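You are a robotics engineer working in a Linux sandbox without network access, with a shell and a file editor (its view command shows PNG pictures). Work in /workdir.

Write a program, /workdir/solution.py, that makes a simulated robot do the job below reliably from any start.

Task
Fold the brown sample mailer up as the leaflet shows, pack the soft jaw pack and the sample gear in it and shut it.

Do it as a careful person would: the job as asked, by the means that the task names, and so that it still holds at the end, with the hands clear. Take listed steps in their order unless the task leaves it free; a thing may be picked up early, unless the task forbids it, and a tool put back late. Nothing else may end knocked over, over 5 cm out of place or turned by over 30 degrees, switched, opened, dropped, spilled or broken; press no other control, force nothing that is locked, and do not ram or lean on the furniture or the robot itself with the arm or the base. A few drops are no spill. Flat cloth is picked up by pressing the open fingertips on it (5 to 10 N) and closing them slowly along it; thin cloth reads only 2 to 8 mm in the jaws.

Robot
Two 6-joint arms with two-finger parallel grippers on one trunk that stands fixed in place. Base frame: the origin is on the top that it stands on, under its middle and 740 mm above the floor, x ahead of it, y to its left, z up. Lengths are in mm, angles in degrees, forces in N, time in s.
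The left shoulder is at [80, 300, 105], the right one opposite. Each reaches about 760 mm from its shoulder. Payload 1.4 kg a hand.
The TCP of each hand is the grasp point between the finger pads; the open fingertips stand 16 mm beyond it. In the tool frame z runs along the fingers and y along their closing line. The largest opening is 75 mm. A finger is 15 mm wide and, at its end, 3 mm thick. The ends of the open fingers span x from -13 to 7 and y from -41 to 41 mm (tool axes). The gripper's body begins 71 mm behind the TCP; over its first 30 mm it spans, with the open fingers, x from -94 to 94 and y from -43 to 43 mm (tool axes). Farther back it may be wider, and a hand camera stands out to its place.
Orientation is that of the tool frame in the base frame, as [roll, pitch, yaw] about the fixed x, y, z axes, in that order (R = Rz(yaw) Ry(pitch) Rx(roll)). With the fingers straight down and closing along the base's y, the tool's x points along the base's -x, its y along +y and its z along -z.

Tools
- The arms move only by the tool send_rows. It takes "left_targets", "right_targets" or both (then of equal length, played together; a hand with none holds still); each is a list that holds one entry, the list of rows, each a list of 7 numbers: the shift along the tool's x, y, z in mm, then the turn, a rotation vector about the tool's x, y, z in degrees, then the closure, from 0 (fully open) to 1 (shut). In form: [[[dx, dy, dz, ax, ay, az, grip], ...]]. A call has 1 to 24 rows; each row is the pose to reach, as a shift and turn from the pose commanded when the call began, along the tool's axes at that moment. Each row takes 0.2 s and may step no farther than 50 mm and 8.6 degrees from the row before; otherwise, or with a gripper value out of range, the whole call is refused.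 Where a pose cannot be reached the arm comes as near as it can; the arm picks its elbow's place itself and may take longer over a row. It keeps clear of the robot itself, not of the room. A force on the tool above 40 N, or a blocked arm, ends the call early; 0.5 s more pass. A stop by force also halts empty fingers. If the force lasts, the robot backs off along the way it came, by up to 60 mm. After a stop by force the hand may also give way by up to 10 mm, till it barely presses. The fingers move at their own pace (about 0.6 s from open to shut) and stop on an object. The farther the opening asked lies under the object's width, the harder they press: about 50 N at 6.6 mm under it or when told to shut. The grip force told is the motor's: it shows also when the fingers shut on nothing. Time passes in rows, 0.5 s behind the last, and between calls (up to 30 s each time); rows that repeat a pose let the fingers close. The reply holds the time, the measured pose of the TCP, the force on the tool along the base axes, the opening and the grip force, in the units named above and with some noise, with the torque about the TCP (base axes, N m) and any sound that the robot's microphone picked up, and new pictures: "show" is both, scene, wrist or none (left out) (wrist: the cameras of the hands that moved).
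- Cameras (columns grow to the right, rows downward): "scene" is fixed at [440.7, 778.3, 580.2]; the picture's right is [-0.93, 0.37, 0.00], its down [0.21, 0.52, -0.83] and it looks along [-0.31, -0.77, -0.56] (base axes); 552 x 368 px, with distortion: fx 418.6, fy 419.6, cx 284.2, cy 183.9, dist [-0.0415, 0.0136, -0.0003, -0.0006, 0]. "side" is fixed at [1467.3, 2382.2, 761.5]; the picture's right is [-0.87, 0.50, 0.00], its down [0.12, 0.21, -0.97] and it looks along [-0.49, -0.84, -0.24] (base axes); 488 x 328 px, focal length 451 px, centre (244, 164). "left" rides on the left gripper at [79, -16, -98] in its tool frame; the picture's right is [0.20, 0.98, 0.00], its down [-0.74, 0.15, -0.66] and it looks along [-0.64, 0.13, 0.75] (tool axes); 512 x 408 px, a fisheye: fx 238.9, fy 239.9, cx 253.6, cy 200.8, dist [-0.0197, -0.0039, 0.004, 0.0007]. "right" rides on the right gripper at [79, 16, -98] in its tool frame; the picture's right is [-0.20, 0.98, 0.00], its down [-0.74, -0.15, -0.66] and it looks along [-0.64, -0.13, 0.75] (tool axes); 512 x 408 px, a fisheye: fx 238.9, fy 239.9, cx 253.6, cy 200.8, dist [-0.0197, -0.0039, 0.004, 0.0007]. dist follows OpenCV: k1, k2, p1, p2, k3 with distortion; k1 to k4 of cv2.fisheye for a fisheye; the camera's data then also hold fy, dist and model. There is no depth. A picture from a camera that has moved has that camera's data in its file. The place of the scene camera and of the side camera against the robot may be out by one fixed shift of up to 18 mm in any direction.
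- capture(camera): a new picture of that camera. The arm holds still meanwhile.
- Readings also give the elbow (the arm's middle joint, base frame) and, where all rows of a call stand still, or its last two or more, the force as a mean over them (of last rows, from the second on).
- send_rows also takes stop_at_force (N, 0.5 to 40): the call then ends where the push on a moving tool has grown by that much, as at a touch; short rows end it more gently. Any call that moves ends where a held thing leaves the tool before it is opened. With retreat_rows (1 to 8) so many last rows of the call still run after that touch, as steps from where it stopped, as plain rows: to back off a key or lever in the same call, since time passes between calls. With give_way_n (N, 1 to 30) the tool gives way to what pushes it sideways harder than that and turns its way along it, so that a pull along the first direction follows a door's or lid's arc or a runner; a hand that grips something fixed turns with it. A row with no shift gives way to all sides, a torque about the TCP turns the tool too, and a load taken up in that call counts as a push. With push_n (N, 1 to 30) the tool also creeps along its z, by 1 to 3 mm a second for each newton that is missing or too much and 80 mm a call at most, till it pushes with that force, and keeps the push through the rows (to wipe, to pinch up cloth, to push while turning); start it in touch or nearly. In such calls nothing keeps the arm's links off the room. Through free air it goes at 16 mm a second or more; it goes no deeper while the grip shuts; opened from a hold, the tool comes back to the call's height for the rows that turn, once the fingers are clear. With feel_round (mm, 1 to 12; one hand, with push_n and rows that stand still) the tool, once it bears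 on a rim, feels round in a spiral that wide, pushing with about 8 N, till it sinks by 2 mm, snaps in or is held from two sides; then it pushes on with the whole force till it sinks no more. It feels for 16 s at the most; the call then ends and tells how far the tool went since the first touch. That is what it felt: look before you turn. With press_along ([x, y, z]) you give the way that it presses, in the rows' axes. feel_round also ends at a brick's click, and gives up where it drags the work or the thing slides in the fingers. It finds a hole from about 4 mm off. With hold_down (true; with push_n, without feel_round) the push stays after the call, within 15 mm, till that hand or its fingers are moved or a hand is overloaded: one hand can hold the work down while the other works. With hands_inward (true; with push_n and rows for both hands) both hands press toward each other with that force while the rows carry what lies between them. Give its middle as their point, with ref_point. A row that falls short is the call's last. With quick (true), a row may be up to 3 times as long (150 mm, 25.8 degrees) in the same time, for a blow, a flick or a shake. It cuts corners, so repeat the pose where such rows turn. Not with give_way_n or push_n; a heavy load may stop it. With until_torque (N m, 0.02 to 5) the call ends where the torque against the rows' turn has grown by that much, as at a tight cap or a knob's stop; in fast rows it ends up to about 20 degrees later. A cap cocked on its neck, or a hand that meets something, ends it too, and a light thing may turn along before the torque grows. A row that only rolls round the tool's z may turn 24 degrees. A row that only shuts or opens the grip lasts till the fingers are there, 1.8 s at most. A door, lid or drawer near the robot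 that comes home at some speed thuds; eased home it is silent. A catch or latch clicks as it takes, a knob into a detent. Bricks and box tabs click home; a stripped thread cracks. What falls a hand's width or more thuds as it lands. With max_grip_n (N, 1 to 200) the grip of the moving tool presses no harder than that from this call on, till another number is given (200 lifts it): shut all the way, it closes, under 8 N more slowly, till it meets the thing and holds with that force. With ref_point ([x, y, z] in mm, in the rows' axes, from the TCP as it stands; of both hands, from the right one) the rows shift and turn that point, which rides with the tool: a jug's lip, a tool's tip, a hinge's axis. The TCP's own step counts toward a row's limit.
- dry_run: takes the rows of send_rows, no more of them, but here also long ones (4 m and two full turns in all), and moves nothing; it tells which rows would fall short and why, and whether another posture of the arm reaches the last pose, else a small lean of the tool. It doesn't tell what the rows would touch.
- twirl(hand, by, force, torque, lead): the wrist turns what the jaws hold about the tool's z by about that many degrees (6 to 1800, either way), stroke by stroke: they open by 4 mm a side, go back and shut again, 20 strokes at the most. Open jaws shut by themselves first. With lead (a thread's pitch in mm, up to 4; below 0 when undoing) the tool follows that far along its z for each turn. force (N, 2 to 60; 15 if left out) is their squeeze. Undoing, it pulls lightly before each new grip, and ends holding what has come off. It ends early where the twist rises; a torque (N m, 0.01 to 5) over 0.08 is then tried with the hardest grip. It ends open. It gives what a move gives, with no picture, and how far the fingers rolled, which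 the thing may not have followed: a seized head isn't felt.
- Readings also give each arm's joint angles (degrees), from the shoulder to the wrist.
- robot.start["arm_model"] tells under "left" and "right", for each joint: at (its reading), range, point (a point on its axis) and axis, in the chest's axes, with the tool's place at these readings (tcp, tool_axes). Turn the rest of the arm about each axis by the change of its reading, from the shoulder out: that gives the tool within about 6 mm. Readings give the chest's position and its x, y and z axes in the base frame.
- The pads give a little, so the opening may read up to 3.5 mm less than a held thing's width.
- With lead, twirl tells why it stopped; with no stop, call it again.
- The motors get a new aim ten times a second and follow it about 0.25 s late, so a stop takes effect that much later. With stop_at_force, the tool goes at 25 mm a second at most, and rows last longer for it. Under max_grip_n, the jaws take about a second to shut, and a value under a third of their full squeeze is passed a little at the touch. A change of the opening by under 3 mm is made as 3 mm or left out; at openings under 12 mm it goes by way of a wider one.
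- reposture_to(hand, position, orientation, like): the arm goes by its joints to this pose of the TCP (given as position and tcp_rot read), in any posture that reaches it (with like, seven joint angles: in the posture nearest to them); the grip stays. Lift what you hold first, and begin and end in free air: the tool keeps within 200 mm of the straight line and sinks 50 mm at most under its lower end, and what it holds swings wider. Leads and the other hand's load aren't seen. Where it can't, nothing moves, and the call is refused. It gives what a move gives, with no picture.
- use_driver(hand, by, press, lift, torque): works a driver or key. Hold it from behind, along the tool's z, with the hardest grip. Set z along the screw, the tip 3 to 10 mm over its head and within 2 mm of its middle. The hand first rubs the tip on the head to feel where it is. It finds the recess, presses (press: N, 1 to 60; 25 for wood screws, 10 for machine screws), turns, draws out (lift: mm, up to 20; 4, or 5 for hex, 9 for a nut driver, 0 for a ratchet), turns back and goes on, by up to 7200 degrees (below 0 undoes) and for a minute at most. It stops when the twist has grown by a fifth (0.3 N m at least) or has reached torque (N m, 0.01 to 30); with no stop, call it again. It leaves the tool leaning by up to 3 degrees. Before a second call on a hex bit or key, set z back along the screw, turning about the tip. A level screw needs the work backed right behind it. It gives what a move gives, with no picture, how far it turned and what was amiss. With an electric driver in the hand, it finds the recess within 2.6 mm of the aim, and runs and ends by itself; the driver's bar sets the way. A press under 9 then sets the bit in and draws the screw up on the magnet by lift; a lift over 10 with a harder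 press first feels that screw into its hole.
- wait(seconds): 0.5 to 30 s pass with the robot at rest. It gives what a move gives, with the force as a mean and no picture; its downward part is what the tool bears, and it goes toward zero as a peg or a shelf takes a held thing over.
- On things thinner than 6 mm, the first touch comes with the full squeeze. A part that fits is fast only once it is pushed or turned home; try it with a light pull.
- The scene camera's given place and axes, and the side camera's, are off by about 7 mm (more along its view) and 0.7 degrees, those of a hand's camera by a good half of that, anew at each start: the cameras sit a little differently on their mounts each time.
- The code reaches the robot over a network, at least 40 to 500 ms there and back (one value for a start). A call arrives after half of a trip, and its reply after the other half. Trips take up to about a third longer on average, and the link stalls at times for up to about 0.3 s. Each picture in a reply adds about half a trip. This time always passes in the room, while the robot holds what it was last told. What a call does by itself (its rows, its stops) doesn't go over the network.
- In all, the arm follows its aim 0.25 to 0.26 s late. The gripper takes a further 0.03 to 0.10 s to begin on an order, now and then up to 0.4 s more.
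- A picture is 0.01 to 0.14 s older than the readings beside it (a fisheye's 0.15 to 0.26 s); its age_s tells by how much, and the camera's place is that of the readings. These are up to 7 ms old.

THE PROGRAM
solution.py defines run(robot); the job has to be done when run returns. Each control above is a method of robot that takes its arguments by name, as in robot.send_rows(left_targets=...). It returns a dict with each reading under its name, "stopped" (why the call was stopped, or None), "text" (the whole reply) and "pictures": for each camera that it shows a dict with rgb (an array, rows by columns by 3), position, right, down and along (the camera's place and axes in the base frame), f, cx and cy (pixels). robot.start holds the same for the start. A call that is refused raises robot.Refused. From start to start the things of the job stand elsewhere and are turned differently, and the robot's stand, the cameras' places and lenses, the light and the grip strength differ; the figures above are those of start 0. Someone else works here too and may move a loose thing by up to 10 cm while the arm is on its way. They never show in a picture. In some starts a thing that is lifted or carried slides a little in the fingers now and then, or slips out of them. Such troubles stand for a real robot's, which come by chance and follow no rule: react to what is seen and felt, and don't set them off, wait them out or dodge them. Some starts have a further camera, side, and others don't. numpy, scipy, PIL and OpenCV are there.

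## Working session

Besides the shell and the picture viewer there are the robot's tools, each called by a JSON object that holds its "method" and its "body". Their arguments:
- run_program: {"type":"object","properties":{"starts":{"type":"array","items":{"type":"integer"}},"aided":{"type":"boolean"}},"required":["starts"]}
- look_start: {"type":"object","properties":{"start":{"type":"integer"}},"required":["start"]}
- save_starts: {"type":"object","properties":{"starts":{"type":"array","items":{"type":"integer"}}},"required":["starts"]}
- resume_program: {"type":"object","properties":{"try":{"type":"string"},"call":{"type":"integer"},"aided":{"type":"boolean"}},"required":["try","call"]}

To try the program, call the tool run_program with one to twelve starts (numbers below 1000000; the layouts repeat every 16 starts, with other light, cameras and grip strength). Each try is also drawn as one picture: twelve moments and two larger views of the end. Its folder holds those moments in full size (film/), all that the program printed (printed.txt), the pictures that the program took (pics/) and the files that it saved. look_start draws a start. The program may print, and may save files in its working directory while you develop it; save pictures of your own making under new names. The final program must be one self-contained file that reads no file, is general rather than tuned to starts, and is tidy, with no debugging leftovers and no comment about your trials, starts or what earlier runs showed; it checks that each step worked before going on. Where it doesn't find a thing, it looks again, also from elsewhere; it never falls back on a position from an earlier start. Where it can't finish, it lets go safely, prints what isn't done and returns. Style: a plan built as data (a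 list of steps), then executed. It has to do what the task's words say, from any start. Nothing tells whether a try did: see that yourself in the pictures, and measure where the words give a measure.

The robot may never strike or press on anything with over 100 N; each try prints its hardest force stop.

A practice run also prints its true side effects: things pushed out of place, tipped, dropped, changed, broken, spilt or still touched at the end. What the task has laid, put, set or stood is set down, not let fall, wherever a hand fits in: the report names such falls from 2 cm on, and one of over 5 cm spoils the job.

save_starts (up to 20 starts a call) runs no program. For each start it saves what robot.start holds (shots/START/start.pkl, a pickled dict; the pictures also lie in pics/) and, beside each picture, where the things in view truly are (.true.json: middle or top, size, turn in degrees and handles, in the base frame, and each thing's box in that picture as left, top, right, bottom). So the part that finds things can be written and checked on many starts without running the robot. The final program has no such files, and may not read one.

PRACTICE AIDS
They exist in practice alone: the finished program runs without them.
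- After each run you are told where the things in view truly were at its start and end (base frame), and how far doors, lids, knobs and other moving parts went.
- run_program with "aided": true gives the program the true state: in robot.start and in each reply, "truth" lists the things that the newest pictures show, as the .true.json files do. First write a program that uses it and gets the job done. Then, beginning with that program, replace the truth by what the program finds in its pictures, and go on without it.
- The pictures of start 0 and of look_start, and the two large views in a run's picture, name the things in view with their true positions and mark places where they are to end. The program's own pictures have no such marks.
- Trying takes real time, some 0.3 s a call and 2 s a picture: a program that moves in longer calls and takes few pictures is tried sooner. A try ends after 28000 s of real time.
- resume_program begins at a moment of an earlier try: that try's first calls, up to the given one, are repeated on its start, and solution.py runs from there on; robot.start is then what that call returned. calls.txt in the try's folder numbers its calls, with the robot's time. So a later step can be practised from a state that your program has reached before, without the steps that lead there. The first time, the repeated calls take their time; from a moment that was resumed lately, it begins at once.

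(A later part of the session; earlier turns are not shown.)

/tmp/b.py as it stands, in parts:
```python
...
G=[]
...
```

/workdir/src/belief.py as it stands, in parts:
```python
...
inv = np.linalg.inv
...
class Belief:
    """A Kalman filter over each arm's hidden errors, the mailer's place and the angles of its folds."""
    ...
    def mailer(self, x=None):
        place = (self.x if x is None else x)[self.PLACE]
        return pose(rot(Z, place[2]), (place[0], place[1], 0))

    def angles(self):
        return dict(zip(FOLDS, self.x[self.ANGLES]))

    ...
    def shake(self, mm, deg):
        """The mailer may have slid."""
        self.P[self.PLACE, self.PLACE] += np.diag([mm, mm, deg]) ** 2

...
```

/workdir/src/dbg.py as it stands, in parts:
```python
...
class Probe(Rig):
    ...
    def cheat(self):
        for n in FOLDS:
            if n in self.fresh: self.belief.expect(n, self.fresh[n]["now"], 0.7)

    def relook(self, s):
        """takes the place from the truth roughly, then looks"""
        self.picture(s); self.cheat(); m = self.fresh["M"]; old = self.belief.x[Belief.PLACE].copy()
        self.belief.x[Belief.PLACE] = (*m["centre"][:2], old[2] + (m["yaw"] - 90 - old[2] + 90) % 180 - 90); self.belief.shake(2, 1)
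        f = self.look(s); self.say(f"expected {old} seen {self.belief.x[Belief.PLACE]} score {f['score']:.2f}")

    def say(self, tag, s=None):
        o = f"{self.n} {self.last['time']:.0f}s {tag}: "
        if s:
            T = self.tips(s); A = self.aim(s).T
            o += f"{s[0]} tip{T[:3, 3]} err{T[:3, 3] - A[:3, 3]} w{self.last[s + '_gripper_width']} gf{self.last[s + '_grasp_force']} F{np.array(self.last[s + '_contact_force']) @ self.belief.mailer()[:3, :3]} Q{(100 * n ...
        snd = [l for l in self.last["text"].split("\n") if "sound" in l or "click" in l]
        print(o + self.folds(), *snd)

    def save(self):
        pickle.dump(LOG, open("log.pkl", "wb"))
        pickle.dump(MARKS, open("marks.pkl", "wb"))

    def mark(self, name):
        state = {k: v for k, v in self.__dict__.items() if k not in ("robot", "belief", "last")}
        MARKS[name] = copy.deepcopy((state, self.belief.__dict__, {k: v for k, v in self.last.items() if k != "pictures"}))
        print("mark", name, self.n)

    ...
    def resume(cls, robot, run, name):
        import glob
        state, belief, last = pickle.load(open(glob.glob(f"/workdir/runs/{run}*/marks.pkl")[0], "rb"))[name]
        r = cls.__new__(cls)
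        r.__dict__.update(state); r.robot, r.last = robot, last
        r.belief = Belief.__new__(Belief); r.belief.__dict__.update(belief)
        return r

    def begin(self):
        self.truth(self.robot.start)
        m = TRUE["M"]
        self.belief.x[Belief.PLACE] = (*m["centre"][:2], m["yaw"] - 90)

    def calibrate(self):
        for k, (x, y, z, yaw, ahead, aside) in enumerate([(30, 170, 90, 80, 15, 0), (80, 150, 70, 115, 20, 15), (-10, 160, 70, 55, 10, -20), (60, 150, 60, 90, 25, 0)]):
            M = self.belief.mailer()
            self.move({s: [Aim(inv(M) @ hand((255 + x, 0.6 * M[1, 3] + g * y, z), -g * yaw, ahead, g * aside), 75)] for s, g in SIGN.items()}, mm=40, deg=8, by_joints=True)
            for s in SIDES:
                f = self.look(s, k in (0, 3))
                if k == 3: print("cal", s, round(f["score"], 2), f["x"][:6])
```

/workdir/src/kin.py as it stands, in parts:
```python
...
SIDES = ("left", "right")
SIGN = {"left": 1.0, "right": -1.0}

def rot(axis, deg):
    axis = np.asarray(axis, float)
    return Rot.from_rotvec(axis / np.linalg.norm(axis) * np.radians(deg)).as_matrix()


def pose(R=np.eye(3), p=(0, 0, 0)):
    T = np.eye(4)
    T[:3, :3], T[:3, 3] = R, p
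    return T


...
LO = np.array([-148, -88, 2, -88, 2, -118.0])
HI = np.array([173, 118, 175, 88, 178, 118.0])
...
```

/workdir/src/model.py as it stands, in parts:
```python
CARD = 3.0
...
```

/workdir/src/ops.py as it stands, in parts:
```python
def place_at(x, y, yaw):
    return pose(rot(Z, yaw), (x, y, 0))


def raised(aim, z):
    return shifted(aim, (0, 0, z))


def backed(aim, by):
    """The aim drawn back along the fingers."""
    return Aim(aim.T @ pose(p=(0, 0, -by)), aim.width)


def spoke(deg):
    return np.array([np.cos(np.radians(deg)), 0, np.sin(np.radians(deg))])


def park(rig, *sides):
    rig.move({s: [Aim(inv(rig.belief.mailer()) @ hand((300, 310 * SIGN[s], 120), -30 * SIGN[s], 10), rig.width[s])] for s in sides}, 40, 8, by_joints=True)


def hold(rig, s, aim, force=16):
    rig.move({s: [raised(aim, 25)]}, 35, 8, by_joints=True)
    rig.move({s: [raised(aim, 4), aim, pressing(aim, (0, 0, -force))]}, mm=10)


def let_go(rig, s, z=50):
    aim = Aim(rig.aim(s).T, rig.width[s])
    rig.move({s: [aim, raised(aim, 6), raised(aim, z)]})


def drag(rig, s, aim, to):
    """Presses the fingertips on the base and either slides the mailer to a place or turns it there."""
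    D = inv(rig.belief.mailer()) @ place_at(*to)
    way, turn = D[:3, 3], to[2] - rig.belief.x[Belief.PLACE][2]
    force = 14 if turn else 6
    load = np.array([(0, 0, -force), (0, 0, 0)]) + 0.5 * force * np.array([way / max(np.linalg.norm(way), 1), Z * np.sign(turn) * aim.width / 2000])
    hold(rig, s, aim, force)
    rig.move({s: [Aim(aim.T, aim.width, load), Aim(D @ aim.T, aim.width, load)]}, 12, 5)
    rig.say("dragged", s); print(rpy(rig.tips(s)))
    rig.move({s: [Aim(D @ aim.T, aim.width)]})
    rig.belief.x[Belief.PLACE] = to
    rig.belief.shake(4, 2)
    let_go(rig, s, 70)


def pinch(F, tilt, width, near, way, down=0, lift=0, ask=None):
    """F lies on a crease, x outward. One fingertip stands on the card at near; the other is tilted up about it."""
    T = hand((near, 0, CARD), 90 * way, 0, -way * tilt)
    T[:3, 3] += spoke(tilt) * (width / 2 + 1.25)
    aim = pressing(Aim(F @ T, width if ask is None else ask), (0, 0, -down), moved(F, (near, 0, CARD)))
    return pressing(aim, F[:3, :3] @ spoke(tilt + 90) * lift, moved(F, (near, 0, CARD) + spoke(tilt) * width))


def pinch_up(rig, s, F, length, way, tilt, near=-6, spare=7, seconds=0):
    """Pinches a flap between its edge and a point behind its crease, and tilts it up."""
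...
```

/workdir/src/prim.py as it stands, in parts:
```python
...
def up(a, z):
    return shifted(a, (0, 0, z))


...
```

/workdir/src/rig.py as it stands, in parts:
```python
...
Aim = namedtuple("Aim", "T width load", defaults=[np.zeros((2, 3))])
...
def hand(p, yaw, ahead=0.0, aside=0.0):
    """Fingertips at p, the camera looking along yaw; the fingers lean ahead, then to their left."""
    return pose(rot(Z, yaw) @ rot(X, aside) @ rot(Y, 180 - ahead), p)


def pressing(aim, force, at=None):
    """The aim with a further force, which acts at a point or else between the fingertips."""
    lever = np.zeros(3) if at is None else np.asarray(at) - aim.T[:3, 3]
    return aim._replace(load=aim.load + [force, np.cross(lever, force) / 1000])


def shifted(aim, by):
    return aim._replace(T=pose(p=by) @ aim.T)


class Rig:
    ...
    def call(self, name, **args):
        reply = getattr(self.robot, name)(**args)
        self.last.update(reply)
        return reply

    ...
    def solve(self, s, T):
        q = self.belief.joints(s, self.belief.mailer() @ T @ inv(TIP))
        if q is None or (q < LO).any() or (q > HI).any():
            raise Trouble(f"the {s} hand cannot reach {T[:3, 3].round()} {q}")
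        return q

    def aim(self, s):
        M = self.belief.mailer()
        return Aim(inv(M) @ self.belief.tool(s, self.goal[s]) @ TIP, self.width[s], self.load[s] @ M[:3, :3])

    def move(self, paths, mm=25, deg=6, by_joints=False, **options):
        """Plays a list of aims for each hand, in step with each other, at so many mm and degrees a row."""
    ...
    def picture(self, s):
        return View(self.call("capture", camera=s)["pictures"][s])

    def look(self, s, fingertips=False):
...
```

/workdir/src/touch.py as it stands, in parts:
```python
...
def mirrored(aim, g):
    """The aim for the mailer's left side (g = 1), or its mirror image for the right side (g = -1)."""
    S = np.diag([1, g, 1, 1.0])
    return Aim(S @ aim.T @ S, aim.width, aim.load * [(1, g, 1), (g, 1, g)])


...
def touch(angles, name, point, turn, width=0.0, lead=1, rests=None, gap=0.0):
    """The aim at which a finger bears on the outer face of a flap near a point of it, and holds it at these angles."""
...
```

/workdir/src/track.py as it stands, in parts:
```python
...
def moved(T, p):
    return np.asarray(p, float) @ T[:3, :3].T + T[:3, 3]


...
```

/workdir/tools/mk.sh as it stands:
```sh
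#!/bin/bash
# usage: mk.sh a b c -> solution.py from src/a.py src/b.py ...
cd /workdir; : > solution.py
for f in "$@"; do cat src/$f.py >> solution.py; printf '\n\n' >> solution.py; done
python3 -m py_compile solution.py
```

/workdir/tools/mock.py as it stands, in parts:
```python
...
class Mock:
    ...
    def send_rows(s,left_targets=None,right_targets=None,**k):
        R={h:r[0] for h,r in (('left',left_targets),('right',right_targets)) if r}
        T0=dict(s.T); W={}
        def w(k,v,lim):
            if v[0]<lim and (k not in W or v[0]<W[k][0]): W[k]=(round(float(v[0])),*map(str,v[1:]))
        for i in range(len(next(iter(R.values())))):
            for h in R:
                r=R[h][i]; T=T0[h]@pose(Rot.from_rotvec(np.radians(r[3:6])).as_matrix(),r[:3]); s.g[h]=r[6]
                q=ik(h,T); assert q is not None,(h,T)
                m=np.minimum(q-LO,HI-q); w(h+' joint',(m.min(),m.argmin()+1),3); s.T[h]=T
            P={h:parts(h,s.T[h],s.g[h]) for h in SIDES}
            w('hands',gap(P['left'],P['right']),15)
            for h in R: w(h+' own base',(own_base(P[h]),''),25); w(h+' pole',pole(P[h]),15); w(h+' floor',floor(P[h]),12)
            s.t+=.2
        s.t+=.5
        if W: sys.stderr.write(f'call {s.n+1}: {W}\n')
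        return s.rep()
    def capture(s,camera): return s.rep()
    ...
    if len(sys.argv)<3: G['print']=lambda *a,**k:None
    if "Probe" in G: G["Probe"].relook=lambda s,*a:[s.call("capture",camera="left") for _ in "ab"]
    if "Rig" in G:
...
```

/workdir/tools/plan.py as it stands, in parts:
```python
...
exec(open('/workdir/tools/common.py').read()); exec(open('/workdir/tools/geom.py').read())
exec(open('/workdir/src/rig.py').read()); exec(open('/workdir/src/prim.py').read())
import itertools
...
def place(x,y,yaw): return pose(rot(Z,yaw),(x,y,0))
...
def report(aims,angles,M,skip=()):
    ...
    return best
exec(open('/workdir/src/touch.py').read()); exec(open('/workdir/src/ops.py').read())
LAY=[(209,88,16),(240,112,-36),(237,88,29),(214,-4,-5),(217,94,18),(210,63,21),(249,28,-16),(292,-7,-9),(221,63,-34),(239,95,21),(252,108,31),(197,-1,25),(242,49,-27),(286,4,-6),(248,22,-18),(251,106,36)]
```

```bash
cd /workdir && python3 - <<'E'
s=open('src/ops.py').read()
a=s.index('def drag('); b=s.index('def pinch(')
s=s[:a]+'''def carry(rig, stops):
    """Takes the standing front wall between the fingers and slides the mailer through these places."""
    M, wall = rig.belief.mailer(), rig.belief.angles()["front"]

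    def path(g, y):
        aim = mirrored(Aim(hand((57, y, 1.5) + 36 * spoke(wall), 90, 8, wall - 90), 0), g)
        return [aim] + [Aim(inv(M) @ place_at(*p) @ aim.T, 0) for p in stops]

    s, aims = rig.choose([(s, path(g, y)) for s in SIDES for g in (1, -1) for y in (-35, 35)])
    park(rig, OTHER[s])
    rig.move({s: [backed(aims[0], 55)._replace(width=30)]}, 35, 8, by_joints=True)
    rig.move({s: [aims[0]._replace(width=30)]}, max_grip_n=15)
    rig.move({s: [aims[0]] * 4})
    rig.say("gripped", s)
    rig.move({s: aims[1:]}, 20, 6)
    rig.move({s: [aims[-1]._replace(width=30)] * 3 + [backed(aims[-1], 55)._replace(width=30)]})
    rig.belief.x[Belief.PLACE] = stops[-1]
    rig.belief.shake(3, 2)
    return s


'''+s[b:]+'''

def lift_front(rig):
    def variant(y, way):
        return [pinch(pose(p=(57, y, 0)), tilt, 65, -6, way) for tilt in (-3, 48)]

    (s, y, way), _ = rig.choose([((s, y, way), variant(y, way)) for s in SIDES for y in (-70, -35, 35, 70) for way in (1, -1)])
    print(s, y, way)
    park(rig, OTHER[s])
    pinch_up(rig, s, pose(p=(57, y, 0)), 61, way, 44)
    rig.belief.shake(2, 1)
    return s


def raise_front(rig, top=136):
    rest = rig.belief.angles()["front"]

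    def push(g, angle, bearing=True):
        p = (57, -50, 1.5) + np.interp(angle, [60, 110], [60, 54]) * spoke(angle) + 1.5 * spoke(angle - 90)
        p[2] -= np.interp(angle, [60, 110], [10, -2])
        aim = Aim(hand(p, 90, 28) @ pose(p=(0, 37.5, 0)), 75)
        force = (0.1 + (angle - rest) / 35) * spoke(angle + 90) - np.interp(angle, [20, 55], [4.5, 0]) * spoke(angle)
        return mirrored(pressing(aim, force * bearing, p), g)

    s, _ = rig.choose([(s, [push(-SIGN[s], a) for a in (20, 90, top)]) for s in SIDES])
    g = -SIGN[s]
    print(s)
    rig.move({s: [shifted(push(g, rest - 3, False), (15, 0, 50))]}, 35, 8, by_joints=True)
    rig.look(s)
    hold(rig, OTHER[s], mirrored(Aim(hand((-45, 60, 3), -90, 30), 75), g), 18)
    rig.move({s: [shifted(push(g, rest - 3, False), (12, 0, 0))]}, mm=20)
    rig.move({s: [push(g, a) for a in (rest, *np.arange(rest, top, 10), top)]}, mm=10)
    rig.call("wait", seconds=5)
    rig.picture(s); rig.say("held", s)
    back = [push(g, a, False) for a in np.arange(top, 65, -12)]
    rig.move({s: back + [shifted(back[-1], (12, 0, 0)), shifted(back[-1], (12, 0, 45))]}, mm=20)
    let_go(rig, OTHER[s], 70)
    rig.picture(s); rig.say("free"); rig.cheat()
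    rig.belief.shake(3, 2)
    return s


def raise_back(rig, top=137, y=-55):
    rest = rig.belief.angles()["back"]

    def push(angle, bearing=True):
        lean = 90 - np.interp(angle, [47, 70, 90, 138], [13, 26, 38, 52])
        return touch({"back": angle}, "back", (-111, y), (-90, 0, lean), rests={"back": rest} if bearing else None)

    entry = [Aim(hand((x, y, z), -90, 0, 90 - e), 0) for x, z, e in ((-270, 150, 55), (-265, 78, 35), (-190, 43, 20), (-135, 35, 13))]
    rig.move({"right": entry[:1]}, 35, 8, by_joints=True)
    hold(rig, "left", Aim(hand((18, y, 3), -90, 0, -27), 0))
    rig.move({"right": entry[1:]}, 20)
    rig.picture("left"); rig.say("entered", "right")
    first = max(rest, 47)
    rig.move({"right": [push(a) for a in np.linspace(first, 90, 5)]}, mm=10)
    rig.picture("left"); rig.say("90", "right")
    rig.move({"right": [push(a) for a in np.linspace(90, top, 6)]}, mm=10)
    rig.call("wait", seconds=5)
    rig.picture("left"); rig.say("held", "right")
    back = [push(a, False) for a in np.linspace(top, 72, 6)]
    rig.move({"right": back + [shifted(back[-1], (-60, 0, 20)), entry[0]]}, mm=20)
    let_go(rig, "left", 70)
    rig.picture("left"); rig.say("free"); rig.cheat()
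    rig.belief.shake(3, 2)
'''
open('src/ops.py','w').write(s)
s=open('src/rig.py').read()
s=s.replace('''    def aim(self, s):''','''    def choose(self, ways):
        """Of several (hand, aims), where the hand may come with further data, the one farthest from the joints' limits."""
        def margin(way):
            s = way[0] if way[0] in SIDES else way[0][0]
            try:
                q = np.array([self.solve(s, aim.T) for aim in way[1]])
            except Trouble:
                return -1
            return np.minimum(q - LO - (0, 0, 20, 0, 15, 0), HI - q - (0, 0, 20, 0, 15, 0)).min()

        return max(ways, key=margin)

    def aim(self, s):''')
open('src/rig.py','w').write(s)
s=open('src/kin.py').read()
s=s.replace('SIGN = {','OTHER = {"left": "right", "right": "left"}\nSIGN = {')
open('src/kin.py','w').write(s)
s=open('tools/mock.py').read()
s=s.replace('if "Probe" in G: G','''def cheat(s):
        f=sys._getframe(1); n=f.f_code.co_name; E=s.belief.expect
        if n=='pinch_up': E(*{57:('front',18),-57:('back',35)}.get(round(f.f_locals['F'][0,3]),('left inner' if f.f_locals['F'][1,3]>0 else 'right inner',12)),1)
        if n=='raise_front': E('front',79,1)
        if n=='raise_back': E('back',79,1)
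    if "Probe" in G: G["Probe"].cheat=cheat; G''')
open('tools/mock.py','w').write(s)
E
cat > src/e9.py <<'E'
def run(robot):
    r = Probe(robot)
    try:
        r.begin(); r.calibrate()
        r.mark("cal")
        s = lift_front(r)
        s = raise_front(r); r.relook(s)
        r.mark("front")
        s = carry(r, [(285, 35, r.belief.x[38]), (285, 35, 90), (260, 100, 90)]); r.relook(s)
        r.mark("p1")
        pinch_up(r, "left", pose(rot(Z, 180), (-57, -102, 0)), 58.5, 1, 56, spare=5, seconds=4)
        r.relook("left")
        r.mark("pinched")
        if r.belief.angles()["back"] < 20: return
        raise_back(r); r.relook("left")
        r.mark("back")
    finally:
        r.save()
E
tools/mk.sh kin cam model track belief rig touch dbg ops e9 && for i in 4 1; do python3 tools/mock.py $i; echo; done
```

```text
mock done 75 calls 87 s

mock done 76 calls 90 s
call 26: {'hands': (0, 'cyl', 'plate')}
call 28: {'hands': (0, 'plate', 'plate'), 'left own base': (0, '')}
call 29: {'left own base': (0, '')}
call 35: {'left own base': (0, ''), 'hands': (13, 'motor', 'fp')}
call 40: {'left own base': (20, '')}
call 52: {'left floor': (-9, 'plate')}
call 56: {'left floor': (6, 'plate')}
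call 64: {'right floor': (1, 'plate')}
call 66: {'right floor': (3, 'plate')}
call 26: {'hands': (0, 'fp', 'fp')}
call 28: {'hands': (1, 'fp', 'fp')}
call 53: {'left floor': (-9, 'plate')}
call 57: {'left floor': (6, 'plate')}
call 65: {'right floor': (1, 'plate')}
call 67: {'right floor': (3, 'plate')}
```

```bash
cd /workdir && python3 - <<'E'
s=open('tools/mock.py').read()
s=s.replace("if W: sys.stderr.write(f'call {s.n+1}: {W}\\n')","""if W:
            import traceback; st=[f for f in traceback.extract_stack() if f.filename=='<string>' and f.name not in('call','send','move','run')]
            L=open('/workdir/solution.py').read().split('\\n'); W={k:v for k,v in W.items() if not('floor' in k and st and 'pinch(F, tilt' in L[st[-1].lineno-1])}
            if W: sys.stderr.write(f'call {s.n+1} {[f.name for f in st]} {L[st[-1].lineno-1].strip()[:60] if st else ""}: {W}\\n')""")
open('tools/mock.py','w').write(s)
E
python3 tools/mock.py 4 v 2>&1 | cut -c1-250 | grep -v "^[0-9]"; cat > /tmp/s6.py <<'E'
exec(open('/workdir/tools/plan.py').read())
M=place(*LAY[4])
for a in (18,60,90,136):
    p=np.interp(a,[60,110],[60,54])*spoke(a)+(57,-50,1.5)
    print(report({'left':mirrored(Aim(hand(p,90,28)@pose(p=(0,37.5,0)),75),-1),'right':mirrored(Aim(hand((-45,60,3),-90,30),75),-1)},{'front':a},M))
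E
python3 /tmp/s6.py
```

```text
call 26 ['raise_front'] rig.move({s: [shifted(push(g, rest - 3, False), (15, 0, 50)): {'hands': (0, 'cyl', 'plate')}
call 28 ['raise_front', 'hold'] rig.move({s: [raised(aim, 25)]}, 35, 8, by_joints=True): {'hands': (0, 'plate', 'plate'), 'left own base': (0, '')}
call 29 ['raise_front', 'hold'] rig.move({s: [raised(aim, 4), aim, pressing(aim, (0, 0, -for: {'left own base': (0, '')}
call 35 ['raise_front', 'let_go'] rig.move({s: [aim, raised(aim, 6), raised(aim, z)]}): {'left own base': (0, ''), 'hands': (13, 'motor', 'fp')}
call 40 ['carry'] rig.move({s: [backed(aims[0], 55)._replace(width=30)]}, 35, : {'left own base': (20, '')}
call 64 ['raise_back'] rig.move({"right": entry[1:]}, 20): {'right floor': (1, 'plate')}
call 66 ['raise_back'] rig.move({"right": [push(a) for a in np.linspace(first, 90, : {'right floor': (3, 'plate')}
cal left 1 [0. 0. 0. 0. 0. 0.]
cal right 1 [0. 0. 0. 0. 0. 0.]
mark cal 14
left -35 -1
right
mark front 38
mark p1 46
mark pinched 60
mark back 75
mock done 75 calls 87 s
l q[ 25 -13 138  36  70 -44] m17 fl75 po219 ob97 sg80 F0.0:front B64.9:plate/front | r q[ 61   9 122  28  69 -42] m33 fl53 po88 ob185 sg80 F0.0:base B49.7:cam/right inner | hh17 fm/fm
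l q[ 30 -21 135  44  72 -39] m20 fl93 po203 ob72 sg68 F0.0:front B64.7:plate/front | r q[ 61   9 122  28  69 -42] m33 fl53 po88 ob185 sg80 F0.0:base B49.7:cam/right inner | hh32 fm/plate
l q[ 37 -26 138  45  74 -32] m17 fl90 po175 ob45 sg43 F0.0:front B61.7:plate/front | r q[ 61   9 122  28  69 -42] m33 fl53 po88 ob185 sg80 F0.0:base B49.7:cam/right inner | hh34 fm/plate
l q[ 48 -31 145  41  79 -21] m10 fl87 po133 ob16 sg14 F0.0:front B60.3:plate/front | r q[ 61   9 122  28  69 -42] m33 fl53 po88 ob185 sg80 F0.0:base B26.9:plate/front | hh25 fm/plate
```

```bash
cd /workdir && python3 - <<'E'
s=open('src/rig.py').read()
a=s.index('    def choose('); b=s.index('    def aim(')
s=s[:a]+'''    def choose(self, ways):
        """The key of the way, given as aims for each hand, that keeps farthest from the joints' limits."""
        def margin(key):
            try:
                q = np.array([self.solve(s, aim.T) for s, aims in ways[key].items() for aim in aims])
            except Trouble:
                return -99
            return np.minimum(q - LO - (0, 50, 20, 0, 15, 0), HI - q - (0, 0, 20, 0, 15, 0)).min()

        return max(ways, key=margin)

'''+s[b:]
open('src/rig.py','w').write(s)
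s=open('src/ops.py').read()
s=s.replace('''    s, aims = rig.choose([(s, path(g, y)) for s in SIDES for g in (1, -1) for y in (-35, 35)])
''','''    s, *grip = rig.choose({(s, g, y): {s: path(g, y)} for s in SIDES for g in (1, -1) for y in (-35, 35)})
    aims = path(*grip)
    print(s, grip)
''')
s=s.replace('''(s, y, way), _ = rig.choose([((s, y, way), variant(y, way)) for s in SIDES for y in (-70, -35, 35, 70) for way in (1, -1)])''','''s, y, way = rig.choose({(s, y, way): {s: variant(y, way)} for s in SIDES for y in (-70, -35, 35, 70) for way in (1, -1)})''')
s=s.replace('''    s, _ = rig.choose([(s, [push(-SIGN[s], a) for a in (20, 90, top)]) for s in SIDES])
    g = -SIGN[s]
    print(s)
''','''    holder = Aim(hand((-45, 62, 3), -90, 30), 75)
    s = rig.choose({s: {s: [push(-SIGN[s], a) for a in (20, 90, top)], OTHER[s]: [mirrored(holder, -SIGN[s])]} for s in SIDES})
    g = -SIGN[s]
    print(s)
    park(rig, OTHER[s])
''').replace("mirrored(Aim(hand((-45, 60, 3), -90, 30), 75), g)","mirrored(holder, g)").replace("hand(p, 90, 28)","hand(p, 90, np.interp(angle, [60, 130], [28, 20]))")
s=s.replace("((-270, 150, 55), (-265, 78, 35), (-190, 43, 20), (-135, 35, 13))","((-270, 150, 55), (-265, 78, 35), (-190, 44, 20), (-135, 37, 14))").replace("[13, 26, 38, 52]","[14, 26, 38, 52]")
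open('src/ops.py','w').write(s)
E
tools/mk.sh kin cam model track belief rig touch dbg ops e9 && for i in 4 1 0 12 15 7; do echo == $i; python3 tools/mock.py $i v 2>&1 | cut -c1-200 | grep -v "^[0-9]\|^mark\|^cal\b"; done
```

```text
== 4
call 32 ['raise_front'] rig.move({s: [push(g, a) for a in (rest, *np.arange(rest, to: {'left own base': (17, '')}
call 65 ['raise_back'] rig.move({"right": entry[1:]}, 20): {'right floor': (5, 'plate')}
call 67 ['raise_back'] rig.move({"right": [push(a) for a in np.linspace(first, 90, : {'right floor': (6, 'plate')}
left -35 -1
left
left [-1, -35]
mock done 76 calls 88 s
== 1
call 29 ['raise_front', 'hold'] rig.move({s: [raised(aim, 25)]}, 35, 8, by_joints=True): {'hands': (14, 'fm', 'plate')}
call 30 ['raise_front', 'hold'] rig.move({s: [raised(aim, 4), aim, pressing(aim, (0, 0, -for: {'right pole': (12, 'cam')}
call 35 ['raise_front'] rig.move({s: back + [shifted(back[-1], (12, 0, 0)), shifted(: {'hands': (15, 'fm', 'motor')}
call 36 ['raise_front', 'let_go'] rig.move({s: [aim, raised(aim, 6), raised(aim, z)]}): {'right pole': (12, 'cam')}
call 40 ['carry', 'park'] rig.move({s: [Aim(inv(rig.belief.mailer()) @ hand((300, 310 : {'hands': (13, 'fm', 'plate')}
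call 66 ['raise_back'] rig.move({"right": entry[1:]}, 20): {'right floor': (5, 'plate')}
call 68 ['raise_back'] rig.move({"right": [push(a) for a in np.linspace(first, 90, : {'right floor': (6, 'plate')}
left -70 -1
left
left [-1, -35]
mock done 77 calls 91 s
== 0
call 32 ['raise_front'] rig.move({s: [push(g, a) for a in (rest, *np.arange(rest, to: {'left own base': (17, '')}
call 65 ['raise_back'] rig.move({"right": entry[1:]}, 20): {'right floor': (5, 'plate')}
call 67 ['raise_back'] rig.move({"right": [push(a) for a in np.linspace(first, 90, : {'right floor': (6, 'plate')}
left -35 -1
left
left [-1, -35]
mock done 76 calls 88 s
== 12
call 66 ['raise_back'] rig.move({"right": entry[1:]}, 20): {'right floor': (5, 'plate')}
call 68 ['raise_back'] rig.move({"right": [push(a) for a in np.linspace(first, 90, : {'right floor': (6, 'plate')}
right -70 1
left
left [-1, -35]
mock done 77 calls 93 s
== 15
call 36 ['raise_front', 'let_go'] rig.move({s: [aim, raised(aim, 6), raised(aim, z)]}): {'hands': (15, 'fm', 'plate')}
call 65 ['raise_back'] rig.move({"right": entry[1:]}, 20): {'right floor': (5, 'plate')}
call 67 ['raise_back'] rig.move({"right": [push(a) for a in np.linspace(first, 90, : {'right floor': (6, 'plate')}
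left 35 -1
left
left [-1, -35]
mock done 76 calls 88 s
== 7
call 65 ['raise_back'] rig.move({"right": entry[1:]}, 20): {'right floor': (5, 'plate')}
call 67 ['raise_back'] rig.move({"right": [push(a) for a in np.linspace(first, 90, : {'right floor': (6, 'plate')}
right -70 1
right
left [-1, -35]
mock done 76 calls 87 s
```

{"method": "run_program", "body": {"starts": [4], "aided": true}}

```text
start 4: the program ran to its end; ended at 119 s after 61 calls; force stops 0; side effects: none; picture: runs/021_start4/film.png
truly, at the start (base frame, mm): brown sample mailer middle [217.0, 94.0, 2.0], turned 108.0 degrees; soft jaw pack middle [228.0, 372.0, 10.0], turned 27.0 degrees; brown sample mailer inside top [213.0, 93.0, 3.0], turned 108.0 degrees; sample gear middle [283.0, -300.0, 9.0], turned 20.0 degrees; thumb nut middle [315.0, -388.0, 7.0], turned 90.0 degrees; brown sample mailer right front ear middle [260.0, 235.0, 2.0], turned to -0.0 degrees (shut 90.0, open 0.0); thumb nut middle [250.0, -388.0, 7.0], turned 90.0 degrees; brown sample mailer front wall middle [299.0, 122.0, 2.0], turned to 0.0 degrees (shut 90.0, open 0.0); saddle clamp middle [255.0, -468.0, 8.0], turned 97.0 degrees; brown sample mailer right outer wall middle [176.0, 216.0, 2.0], turned to 0.0 degrees (shut 90.0, open 0.0); brown sample mailer right wall top middle [166.0, 248.0, 2.0], turned to -0.0 degrees (shut 90.0, open 0.0); ribbed hand grip middle [165.0, -379.0, 24.0], turned 90.0 degrees; brown sample mailer left inner wall middle [279.0, -92.0, 2.0], turned to 0.0 degrees (shut 90.0, open 0.0); brown sample mailer right inner wall middle [155.0, 280.0, 2.0], turned to 0.0 degrees (shut 90.0, open 0.0); knob holder middle [165.0, -378.0, 4.0], turned 90.0 degrees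; brown sample mailer left wall top middle [269.0, -60.0, 2.0], turned to 0.0 degrees (shut 90.0, open 0.0)
truly, at the end (base frame, mm): brown sample mailer middle [253.0, 120.0, 2.0], turned -177.0 degrees; soft jaw pack middle [228.0, 372.0, 10.0], turned 27.0 degrees; brown sample mailer inside top [253.0, 116.0, 3.0], turned -177.0 degrees; sample gear middle [283.0, -300.0, 9.0], turned 20.0 degrees; brown sample mailer left back ear middle [377.0, 40.0, 2.0], turned to 0.0 degrees (shut 90.0, open 0.0); brown sample mailer left lid wing middle [371.0, -47.0, 2.0], turned to 0.1 degrees (shut 90.0, open 0.0); brown sample mailer back wall middle [257.0, 33.0, 2.0], turned to 0.0 degrees (shut 90.0, open 0.0); brown sample mailer left outer wall middle [382.0, 126.0, 2.0], turned to 0.2 degrees (shut 90.0, open 0.0); brown sample mailer left wall top middle [416.0, 128.0, 2.0], turned to 0.0 degrees (shut 90.0, open 0.0); brown sample mailer lid middle [262.0, -52.0, 2.0], turned to 0.0 degrees (shut 90.0, open 0.0); thumb nut middle [315.0, -388.0, 7.0], turned 90.0 degrees; thumb nut middle [250.0, -388.0, 7.0], turned 90.0 degrees; brown sample mailer left inner wall middle [449.0, 130.0, 2.0], turned to 0.0 degrees (shut 90.0, open 0.0); brown sample mailer left front ear middle [370.0, 188.0, 30.0], turned to -0.1 degrees (shut 90.0, open 0.0); ribbed hand grip middle [165.0, -379.0, 24.0], turned 90.0 degrees; knob holder middle [165.0, -378.0, 4.0], turned 90.0 degrees
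truly, parts that move: brown sample mailer right front ear turns from 90 (shut) to 0 (open) degrees: -0 at the start, -0.1 to -0 on the way, -0.1 at the end; brown sample mailer front wall turns from 90 (shut) to 0 (open) degrees: 0 at the start, 0 to 134.1 on the way, 78 at the end; brown sample mailer right outer wall turns from 90 (shut) to 0 (open) degrees: 0 at the start, 0 to 0.5 on the way, 0.1 at the end; brown sample mailer right wall top turns from 90 (shut) to 0 (open) degrees: -0 at the start, -0 to -0 on the way, -0 at the end; brown sample mailer left inner wall turns from 90 (shut) to 0 (open) degrees: 0 at the start, 0 to 0 on the way, 0 at the end; brown sample mailer right inner wall turns from 90 (shut) to 0 (open) degrees: 0 at the start, 0 to 0 on the way, -0 at the end; brown sample mailer left wall top turns from 90 (shut) to 0 (open) degrees: 0 at the start, 0 to 0 on the way, 0 at the end; brown sample mailer left outer wall turns from 90 (shut) to 0 (open) degrees: 0 at the start, 0 to 0.2 on the way, 0.2 at the end
cal left 0.79 [-0.4  0.4  0.2  0.1 -0.2 -0.1]
cal right 0.87 [-0.   0.4 -0.2  0.   0.  -0.1]
mark cal 14
left -35 -1
20 33s pinched: l tip[ 88.  -36.9   2. ] err[ 2.9 -1.9  0.8] w56.1 gf12.9 F[ 0.9 -0.1 17.2] Q[ 3 55 -1] M[217.0, 94.0, 2.0] 18.0 t0 
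22 35s tilted: l tip[ 75.1 -37.1  25.2] err[ 0.4 -2.1 -0.7] w55.9 gf11.8 F[ 4.4 -0.4 13.2] Q[ 2 30 -2] M[217.0, 93.0, 2.0] 18.0 t0 front=47
25 40s free: M[217.0, 93.0, 2.0] 18.0 t0 front=20
left
34 64s held: l tip[-18.1  49.8  41.7] err[ 0.2 -0.2 -0.4] w75.0 gf0.8 F[ 2.7 -0.8  2.4] Q[-3 -9 -8] M[217.0, 94.0, 2.0] 19.0 t0 front=134
37 71s free: M[217.0, 94.0, 2.0] 19.0 t0 front=78
39 71s expected [224.1  92.3  18.3] seen [223.9  94.   18.4] score 0.65: M[217.0, 94.0, 2.0] 19.0 t0 front=78
mark front 39
left [-1, -35]
43 84s gripped: l tip[64.2 37.6 33.1] err[-0.8  2.6 -3.5] w2.5 gf27.6 F[ 0.5 -0.8  0.3] Q[2 3 3] M[217.0, 94.0, 2.0] 19.0 t0 front=78
47 91s expected [260. 100.  90.] seen [259.2 110.2  90.8] score 0.72: M[255.0, 109.0, 2.0] -269.0 t0 front=78
mark p1 47
52 102s pinched: l tip[ -89.7 -103.1    1.7] err[-5.9 -1.1  0.5] w48.1 gf5.7 F[-1.  -0.2 15.3] Q[  2 -44   2] M[255.0, 109.0, 2.0] -269.0 t0 front=78
54 105s tilted: l tip[ -67.7 -104.4   22.6] err[ 0.9 -2.4 -6.5] w48.4 gf0.2 F[-1.7 -1.3 10.2] Q[-6  3  6] M[254.0, 117.0, 2.0] -267.0 t0 front=78
56 111s held: l tip[ -67.6 -104.4   22.5] err[ 1.  -2.4 -6.6] w48.4 gf0.1 F[-2.3 -0.5  9.6] Q[ 1  0 -1] M[254.0, 117.0, 2.0] -267.0 t0 front=78
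59 117s free: M[253.0, 120.0, 2.0] -267.0 t0 
61 117s expected [260.1 109.1  90.8] seen [257.9 118.7  93.1] score 0.61: M[253.0, 120.0, 2.0] -267.0 t0 
mark pinched 61
```

```bash
cd /workdir && python3 tools/show.py 21 2 1.6 crop=80,60,460,380 ov 49 54
```

```text
(no output)
```

View /workdir/pics/m.png

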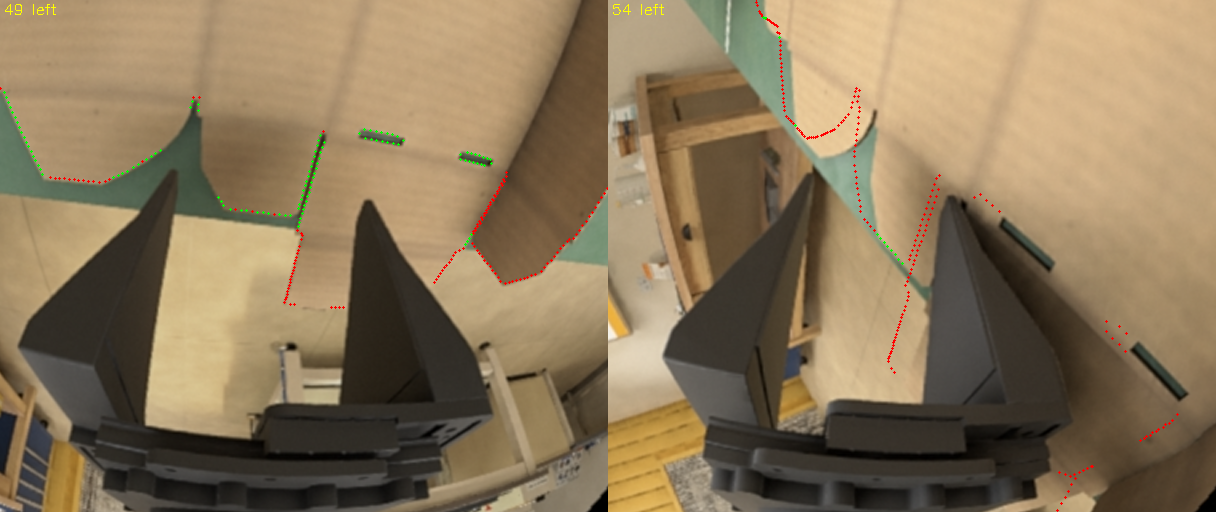

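```bash
cd /workdir && python3 - <<'E'
s=open('src/ops.py').read()
a=s.index('def pinch('); b=s.index('def lift_front(')
s=s[:a]+'''Pinch = namedtuple("Pinch", "crease length way skew spare", defaults=[0, 7])


def pinch(P, tilt, width, down=0, lift=0, ask=None):
    """P.crease lies on a crease, x outward. One fingertip stands just behind it; the other is tilted up about it."""
    F = P.crease @ pose(rot(Y, -tilt), (-6, 0, CARD))
    span = rot(Z, P.skew) @ X * (width + 2.5)
    aim = Aim(F @ hand(span / 2, 90 * P.way + P.skew), width if ask is None else ask)
    return pressing(pressing(aim, (0, 0, -down), F[:3, 3]), F[:3, 2] * lift, moved(F, span))


def pinch_up(rig, s, P, tilt, seconds=0):
    """Pinches a flap between its edge and its crease, and tilts it up."""
    w = (P.length + 4.75) / np.cos(np.radians(P.skew))
    wide = w + P.spare
    rig.move({s: [raised(pinch(P, -3, wide), 45)]}, 35, 8, by_joints=True)
    rig.look(s)
    rig.move({s: [raised(pinch(P, -3, wide), 8)]}, mm=15, max_grip_n=9)
    rig.move({s: [pinch(P, -3, wide), pinch(P, -3, wide, 4, -3)]}, mm=5)
    rig.picture(s); rig.say("landed", s)
    rig.move({s: [pinch(P, -3, w, 5, -3, w - 15)] * 5 + [pinch(P, -3, w, 14, -1, w - 15)]})
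    rig.picture(s); rig.say("pinched", s)
    rig.move({s: [pinch(P, tilt, w - tilt / 20, 14, 3, w - 15)]}, 60, 7.9)
    rig.picture(s); rig.say("tilted", s)
    if seconds:
        rig.call("wait", seconds=seconds)
        rig.picture(s); rig.say("held", s)
    rig.move({s: [pinch(P, tilt, 75, 6)] * 3})
    rig.move({s: [raised(pinch(P, tilt, 75), 5), raised(pinch(P, tilt - 10, 75), 40), raised(pinch(P, 5, 75), 70)]})
    rig.picture(s); rig.say("free"); rig.cheat()


'''+s[b:]
s=s.replace("[pinch(pose(p=(57, y, 0)), tilt, 65, -6, way) for tilt in (-3, 48)]","[pinch(Pinch(pose(p=(57, y, 0)), 61, way), tilt, 65) for tilt in (-3, 48)]").replace("pinch_up(rig, s, pose(p=(57, y, 0)), 61, way, 44)","pinch_up(rig, s, Pinch(pose(p=(57, y, 0)), 61, way), 44)")
open('src/ops.py','w').write(s)
s=open('tools/mock.py').read()
s=s.replace("f.f_locals['F']","f.f_locals['P'].crease").replace("'pinch(F, tilt'","'pinch(P, tilt'")
open('tools/mock.py','w').write(s)
E
cat > src/e10.py <<'E'
def run(robot):
    r = Probe.resume(robot, "021", "p1")
    try:
        for y, skew, spare in ((86, 15, 4), (84, 20, 6), (88, 15, 2)):
            pinch_up(r, "left", Pinch(pose(rot(Z, 180), (-57, -y, 0)), 58.5, 1, skew, spare), 54, seconds=4)
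            r.relook("left")
            if r.belief.angles()["back"] > 20: break
        else: return
        r.mark("pinched")
        raise_back(r); r.relook("left")
        r.mark("back")
    finally:
        r.save()
E
cat > /tmp/s6.py <<'E'
exec(open('/workdir/tools/plan.py').read())
for pl in ((260,110,90),(240,100,90)):
  M=place(*pl)
  for t in (-3,54):
    P=Pinch(pose(rot(Z,180),(-57,-86,0)),58.5,1,15); a=pinch(P,t,66)
    print(moved(a.T,[(0,33,0),(0,-33,0)]).ravel(),report({'left':a},{'front':79,'back':max(t+4,0)},M,('back','base')))
  for y in (-55,-70):
   H=Aim(hand((18,y,3),-90,0,-27),0)
   for t,e in ((47,14),(90,38),(120,45),(137,52)):
    A={'front':70,'back':t}; a=touch(A,'back',(-111,y),(-90,0,90-e),rests={'back':0})
    print(' push',t,report({'left':H,'right':a},A,M,('base','back')))
E
python3 /tmp/s6.py; tools/mk.sh kin cam model track belief rig touch dbg ops e10
```

```text
[ -52.2  -86.3    2.9 -115.9 -103.4   -0.4] l q[39 40 75 67 92 54] m21 fl77 po217 ob296 sg80 F0.0:right back ear B84.1:upper/front
[ -51.7  -86.3    4.   -89.2 -103.4   55.6] l q[ 17  23 117  17  39  43] m22 fl20 po250 ob219 sg80 F0.0:right wing B14.7:plate/right front ear
 push 47 l q[ 17  14 119  39  64  18] m36 fl52 po249 ob152 sg80 F2.8:front B1.2:plate/front | r q[ 24  27 137 -43  28  62] m11 fl14 po193 ob190 sg68 F2.7:lid B6.8:plate/lid | hh80 /
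 push 90 l q[ 17  14 119  39  64  18] m36 fl52 po249 ob152 sg80 F2.8:front B1.2:plate/front | r q[ 34  18 116  10  49  48] m32 fl68 po202 ob248 sg80 F3.5:lid B35.3:plate/right wing | hh80 /
 push 120 l q[ 17  14 119  39  64  18] m36 fl52 po249 ob152 sg80 F2.8:front B1.2:plate/front | r q[ 40  23 106  18  57  50] m40 fl73 po201 ob279 sg80 F4.9:lid B99:/ | hh54 fm/fp
 push 137 l q[ 17  14 119  39  64  18] m36 fl52 po249 ob152 sg80 F0.0:lid B0.0:plate/lid | r q[43 27 98 27 63 50] m46 fl73 po201 ob257 sg80 F5.0:lid B99:/ | hh40 fm/fp
 push 47 l q[ 16  17 115  40  64  18] m40 fl52 po250 ob164 sg80 F2.8:front B1.2:plate/front | r q[ 23  29 133 -40  27  61] m10 fl14 po207 ob204 sg68 F2.7:lid B6.8:plate/lid | hh80 /
 push 90 l q[ 16  17 115  40  64  18] m40 fl52 po250 ob164 sg80 F2.8:front B1.2:plate/front | r q[ 33  21 112  12  49  47] m32 fl68 po216 ob257 sg80 F3.5:lid B35.3:plate/right wing | hh80 /
 push 120 l q[ 16  17 115  40  64  18] m40 fl52 po250 ob164 sg80 F2.8:front B1.2:plate/front | r q[ 38  25 103  20  56  48] m39 fl73 po216 ob287 sg80 F4.9:lid B99:/ | hh54 fm/fp
 push 137 l q[ 16  17 115  40  64  18] m40 fl52 po250 ob164 sg80 F0.0:lid B0.0:plate/lid | r q[41 30 94 29 63 48] m46 fl73 po210 ob265 sg80 F5.0:lid B99:/ | hh40 fm/fp
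[ -52.2  -86.3    2.9 -115.9 -103.4   -0.4] l q[41 38 79 66 92 57] m22 fl77 po210 ob275 sg80 F0.0:right back ear B91.6:upper/front
[ -51.7  -86.3    4.   -89.2 -103.4   55.6] l q[ 20  20 122  12  41  47] m24 fl20 po246 ob211 sg80 F0.0:right wing B14.7:plate/right front ear
 push 47 l q[ 19  10 124  37  65  22] m31 fl52 po227 ob142 sg80 F2.8:front B1.2:plate/front | r q[ 24  24 142 -45  28  62] m11 fl14 po179 ob168 sg68 F2.7:lid B6.8:plate/lid | hh80 /
 push 90 l q[ 19  10 124  37  65  22] m31 fl52 po227 ob142 sg80 F2.8:front B1.2:plate/front | r q[ 35  14 122   8  50  49] m33 fl68 po183 ob229 sg80 F3.5:lid B35.3:plate/right wing | hh80 /
 push 120 l q[ 19  10 124  37  65  22] m31 fl52 po227 ob142 sg80 F2.8:front B1.2:plate/front | r q[ 40  19 112  16  57  50] m40 fl73 po181 ob264 sg80 F4.9:lid B99:/ | hh54 fm/fp
 push 137 l q[ 19  10 124  37  65  22] m31 fl52 po227 ob142 sg80 F0.0:lid B0.0:plate/lid | r q[ 44  23 104  24  64  51] m47 fl73 po181 ob255 sg80 F5.0:lid B99:/ | hh40 fm/fp
 push 47 l q[ 19  13 120  38  65  21] m35 fl52 po239 ob154 sg80 F2.8:front B1.2:plate/front | r q[ 23  26 139 -42  27  61] m10 fl14 po193 ob182 sg68 F2.7:lid B6.8:plate/lid | hh80 /
 push 90 l q[ 19  13 120  38  65  21] m35 fl52 po239 ob154 sg80 F2.8:front B1.2:plate/front | r q[ 34  17 118  10  49  47] m32 fl68 po198 ob237 sg80 F3.5:lid B35.3:plate/right wing | hh80 /
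 push 120 l q[ 19  13 120  38  65  21] m35 fl52 po239 ob154 sg80 F2.8:front B1.2:plate/front | r q[ 39  21 109  18  57  49] m40 fl73 po196 ob271 sg80 F4.9:lid B99:/ | hh54 fm/fp
 push 137 l q[ 19  13 120  38  65  21] m35 fl52 po239 ob154 sg80 F0.0:lid B0.0:plate/lid | r q[ 42  25 101  26  63  49] m46 fl73 po196 ob263 sg80 F5.0:lid B99:/ | hh40 fm/fp
```

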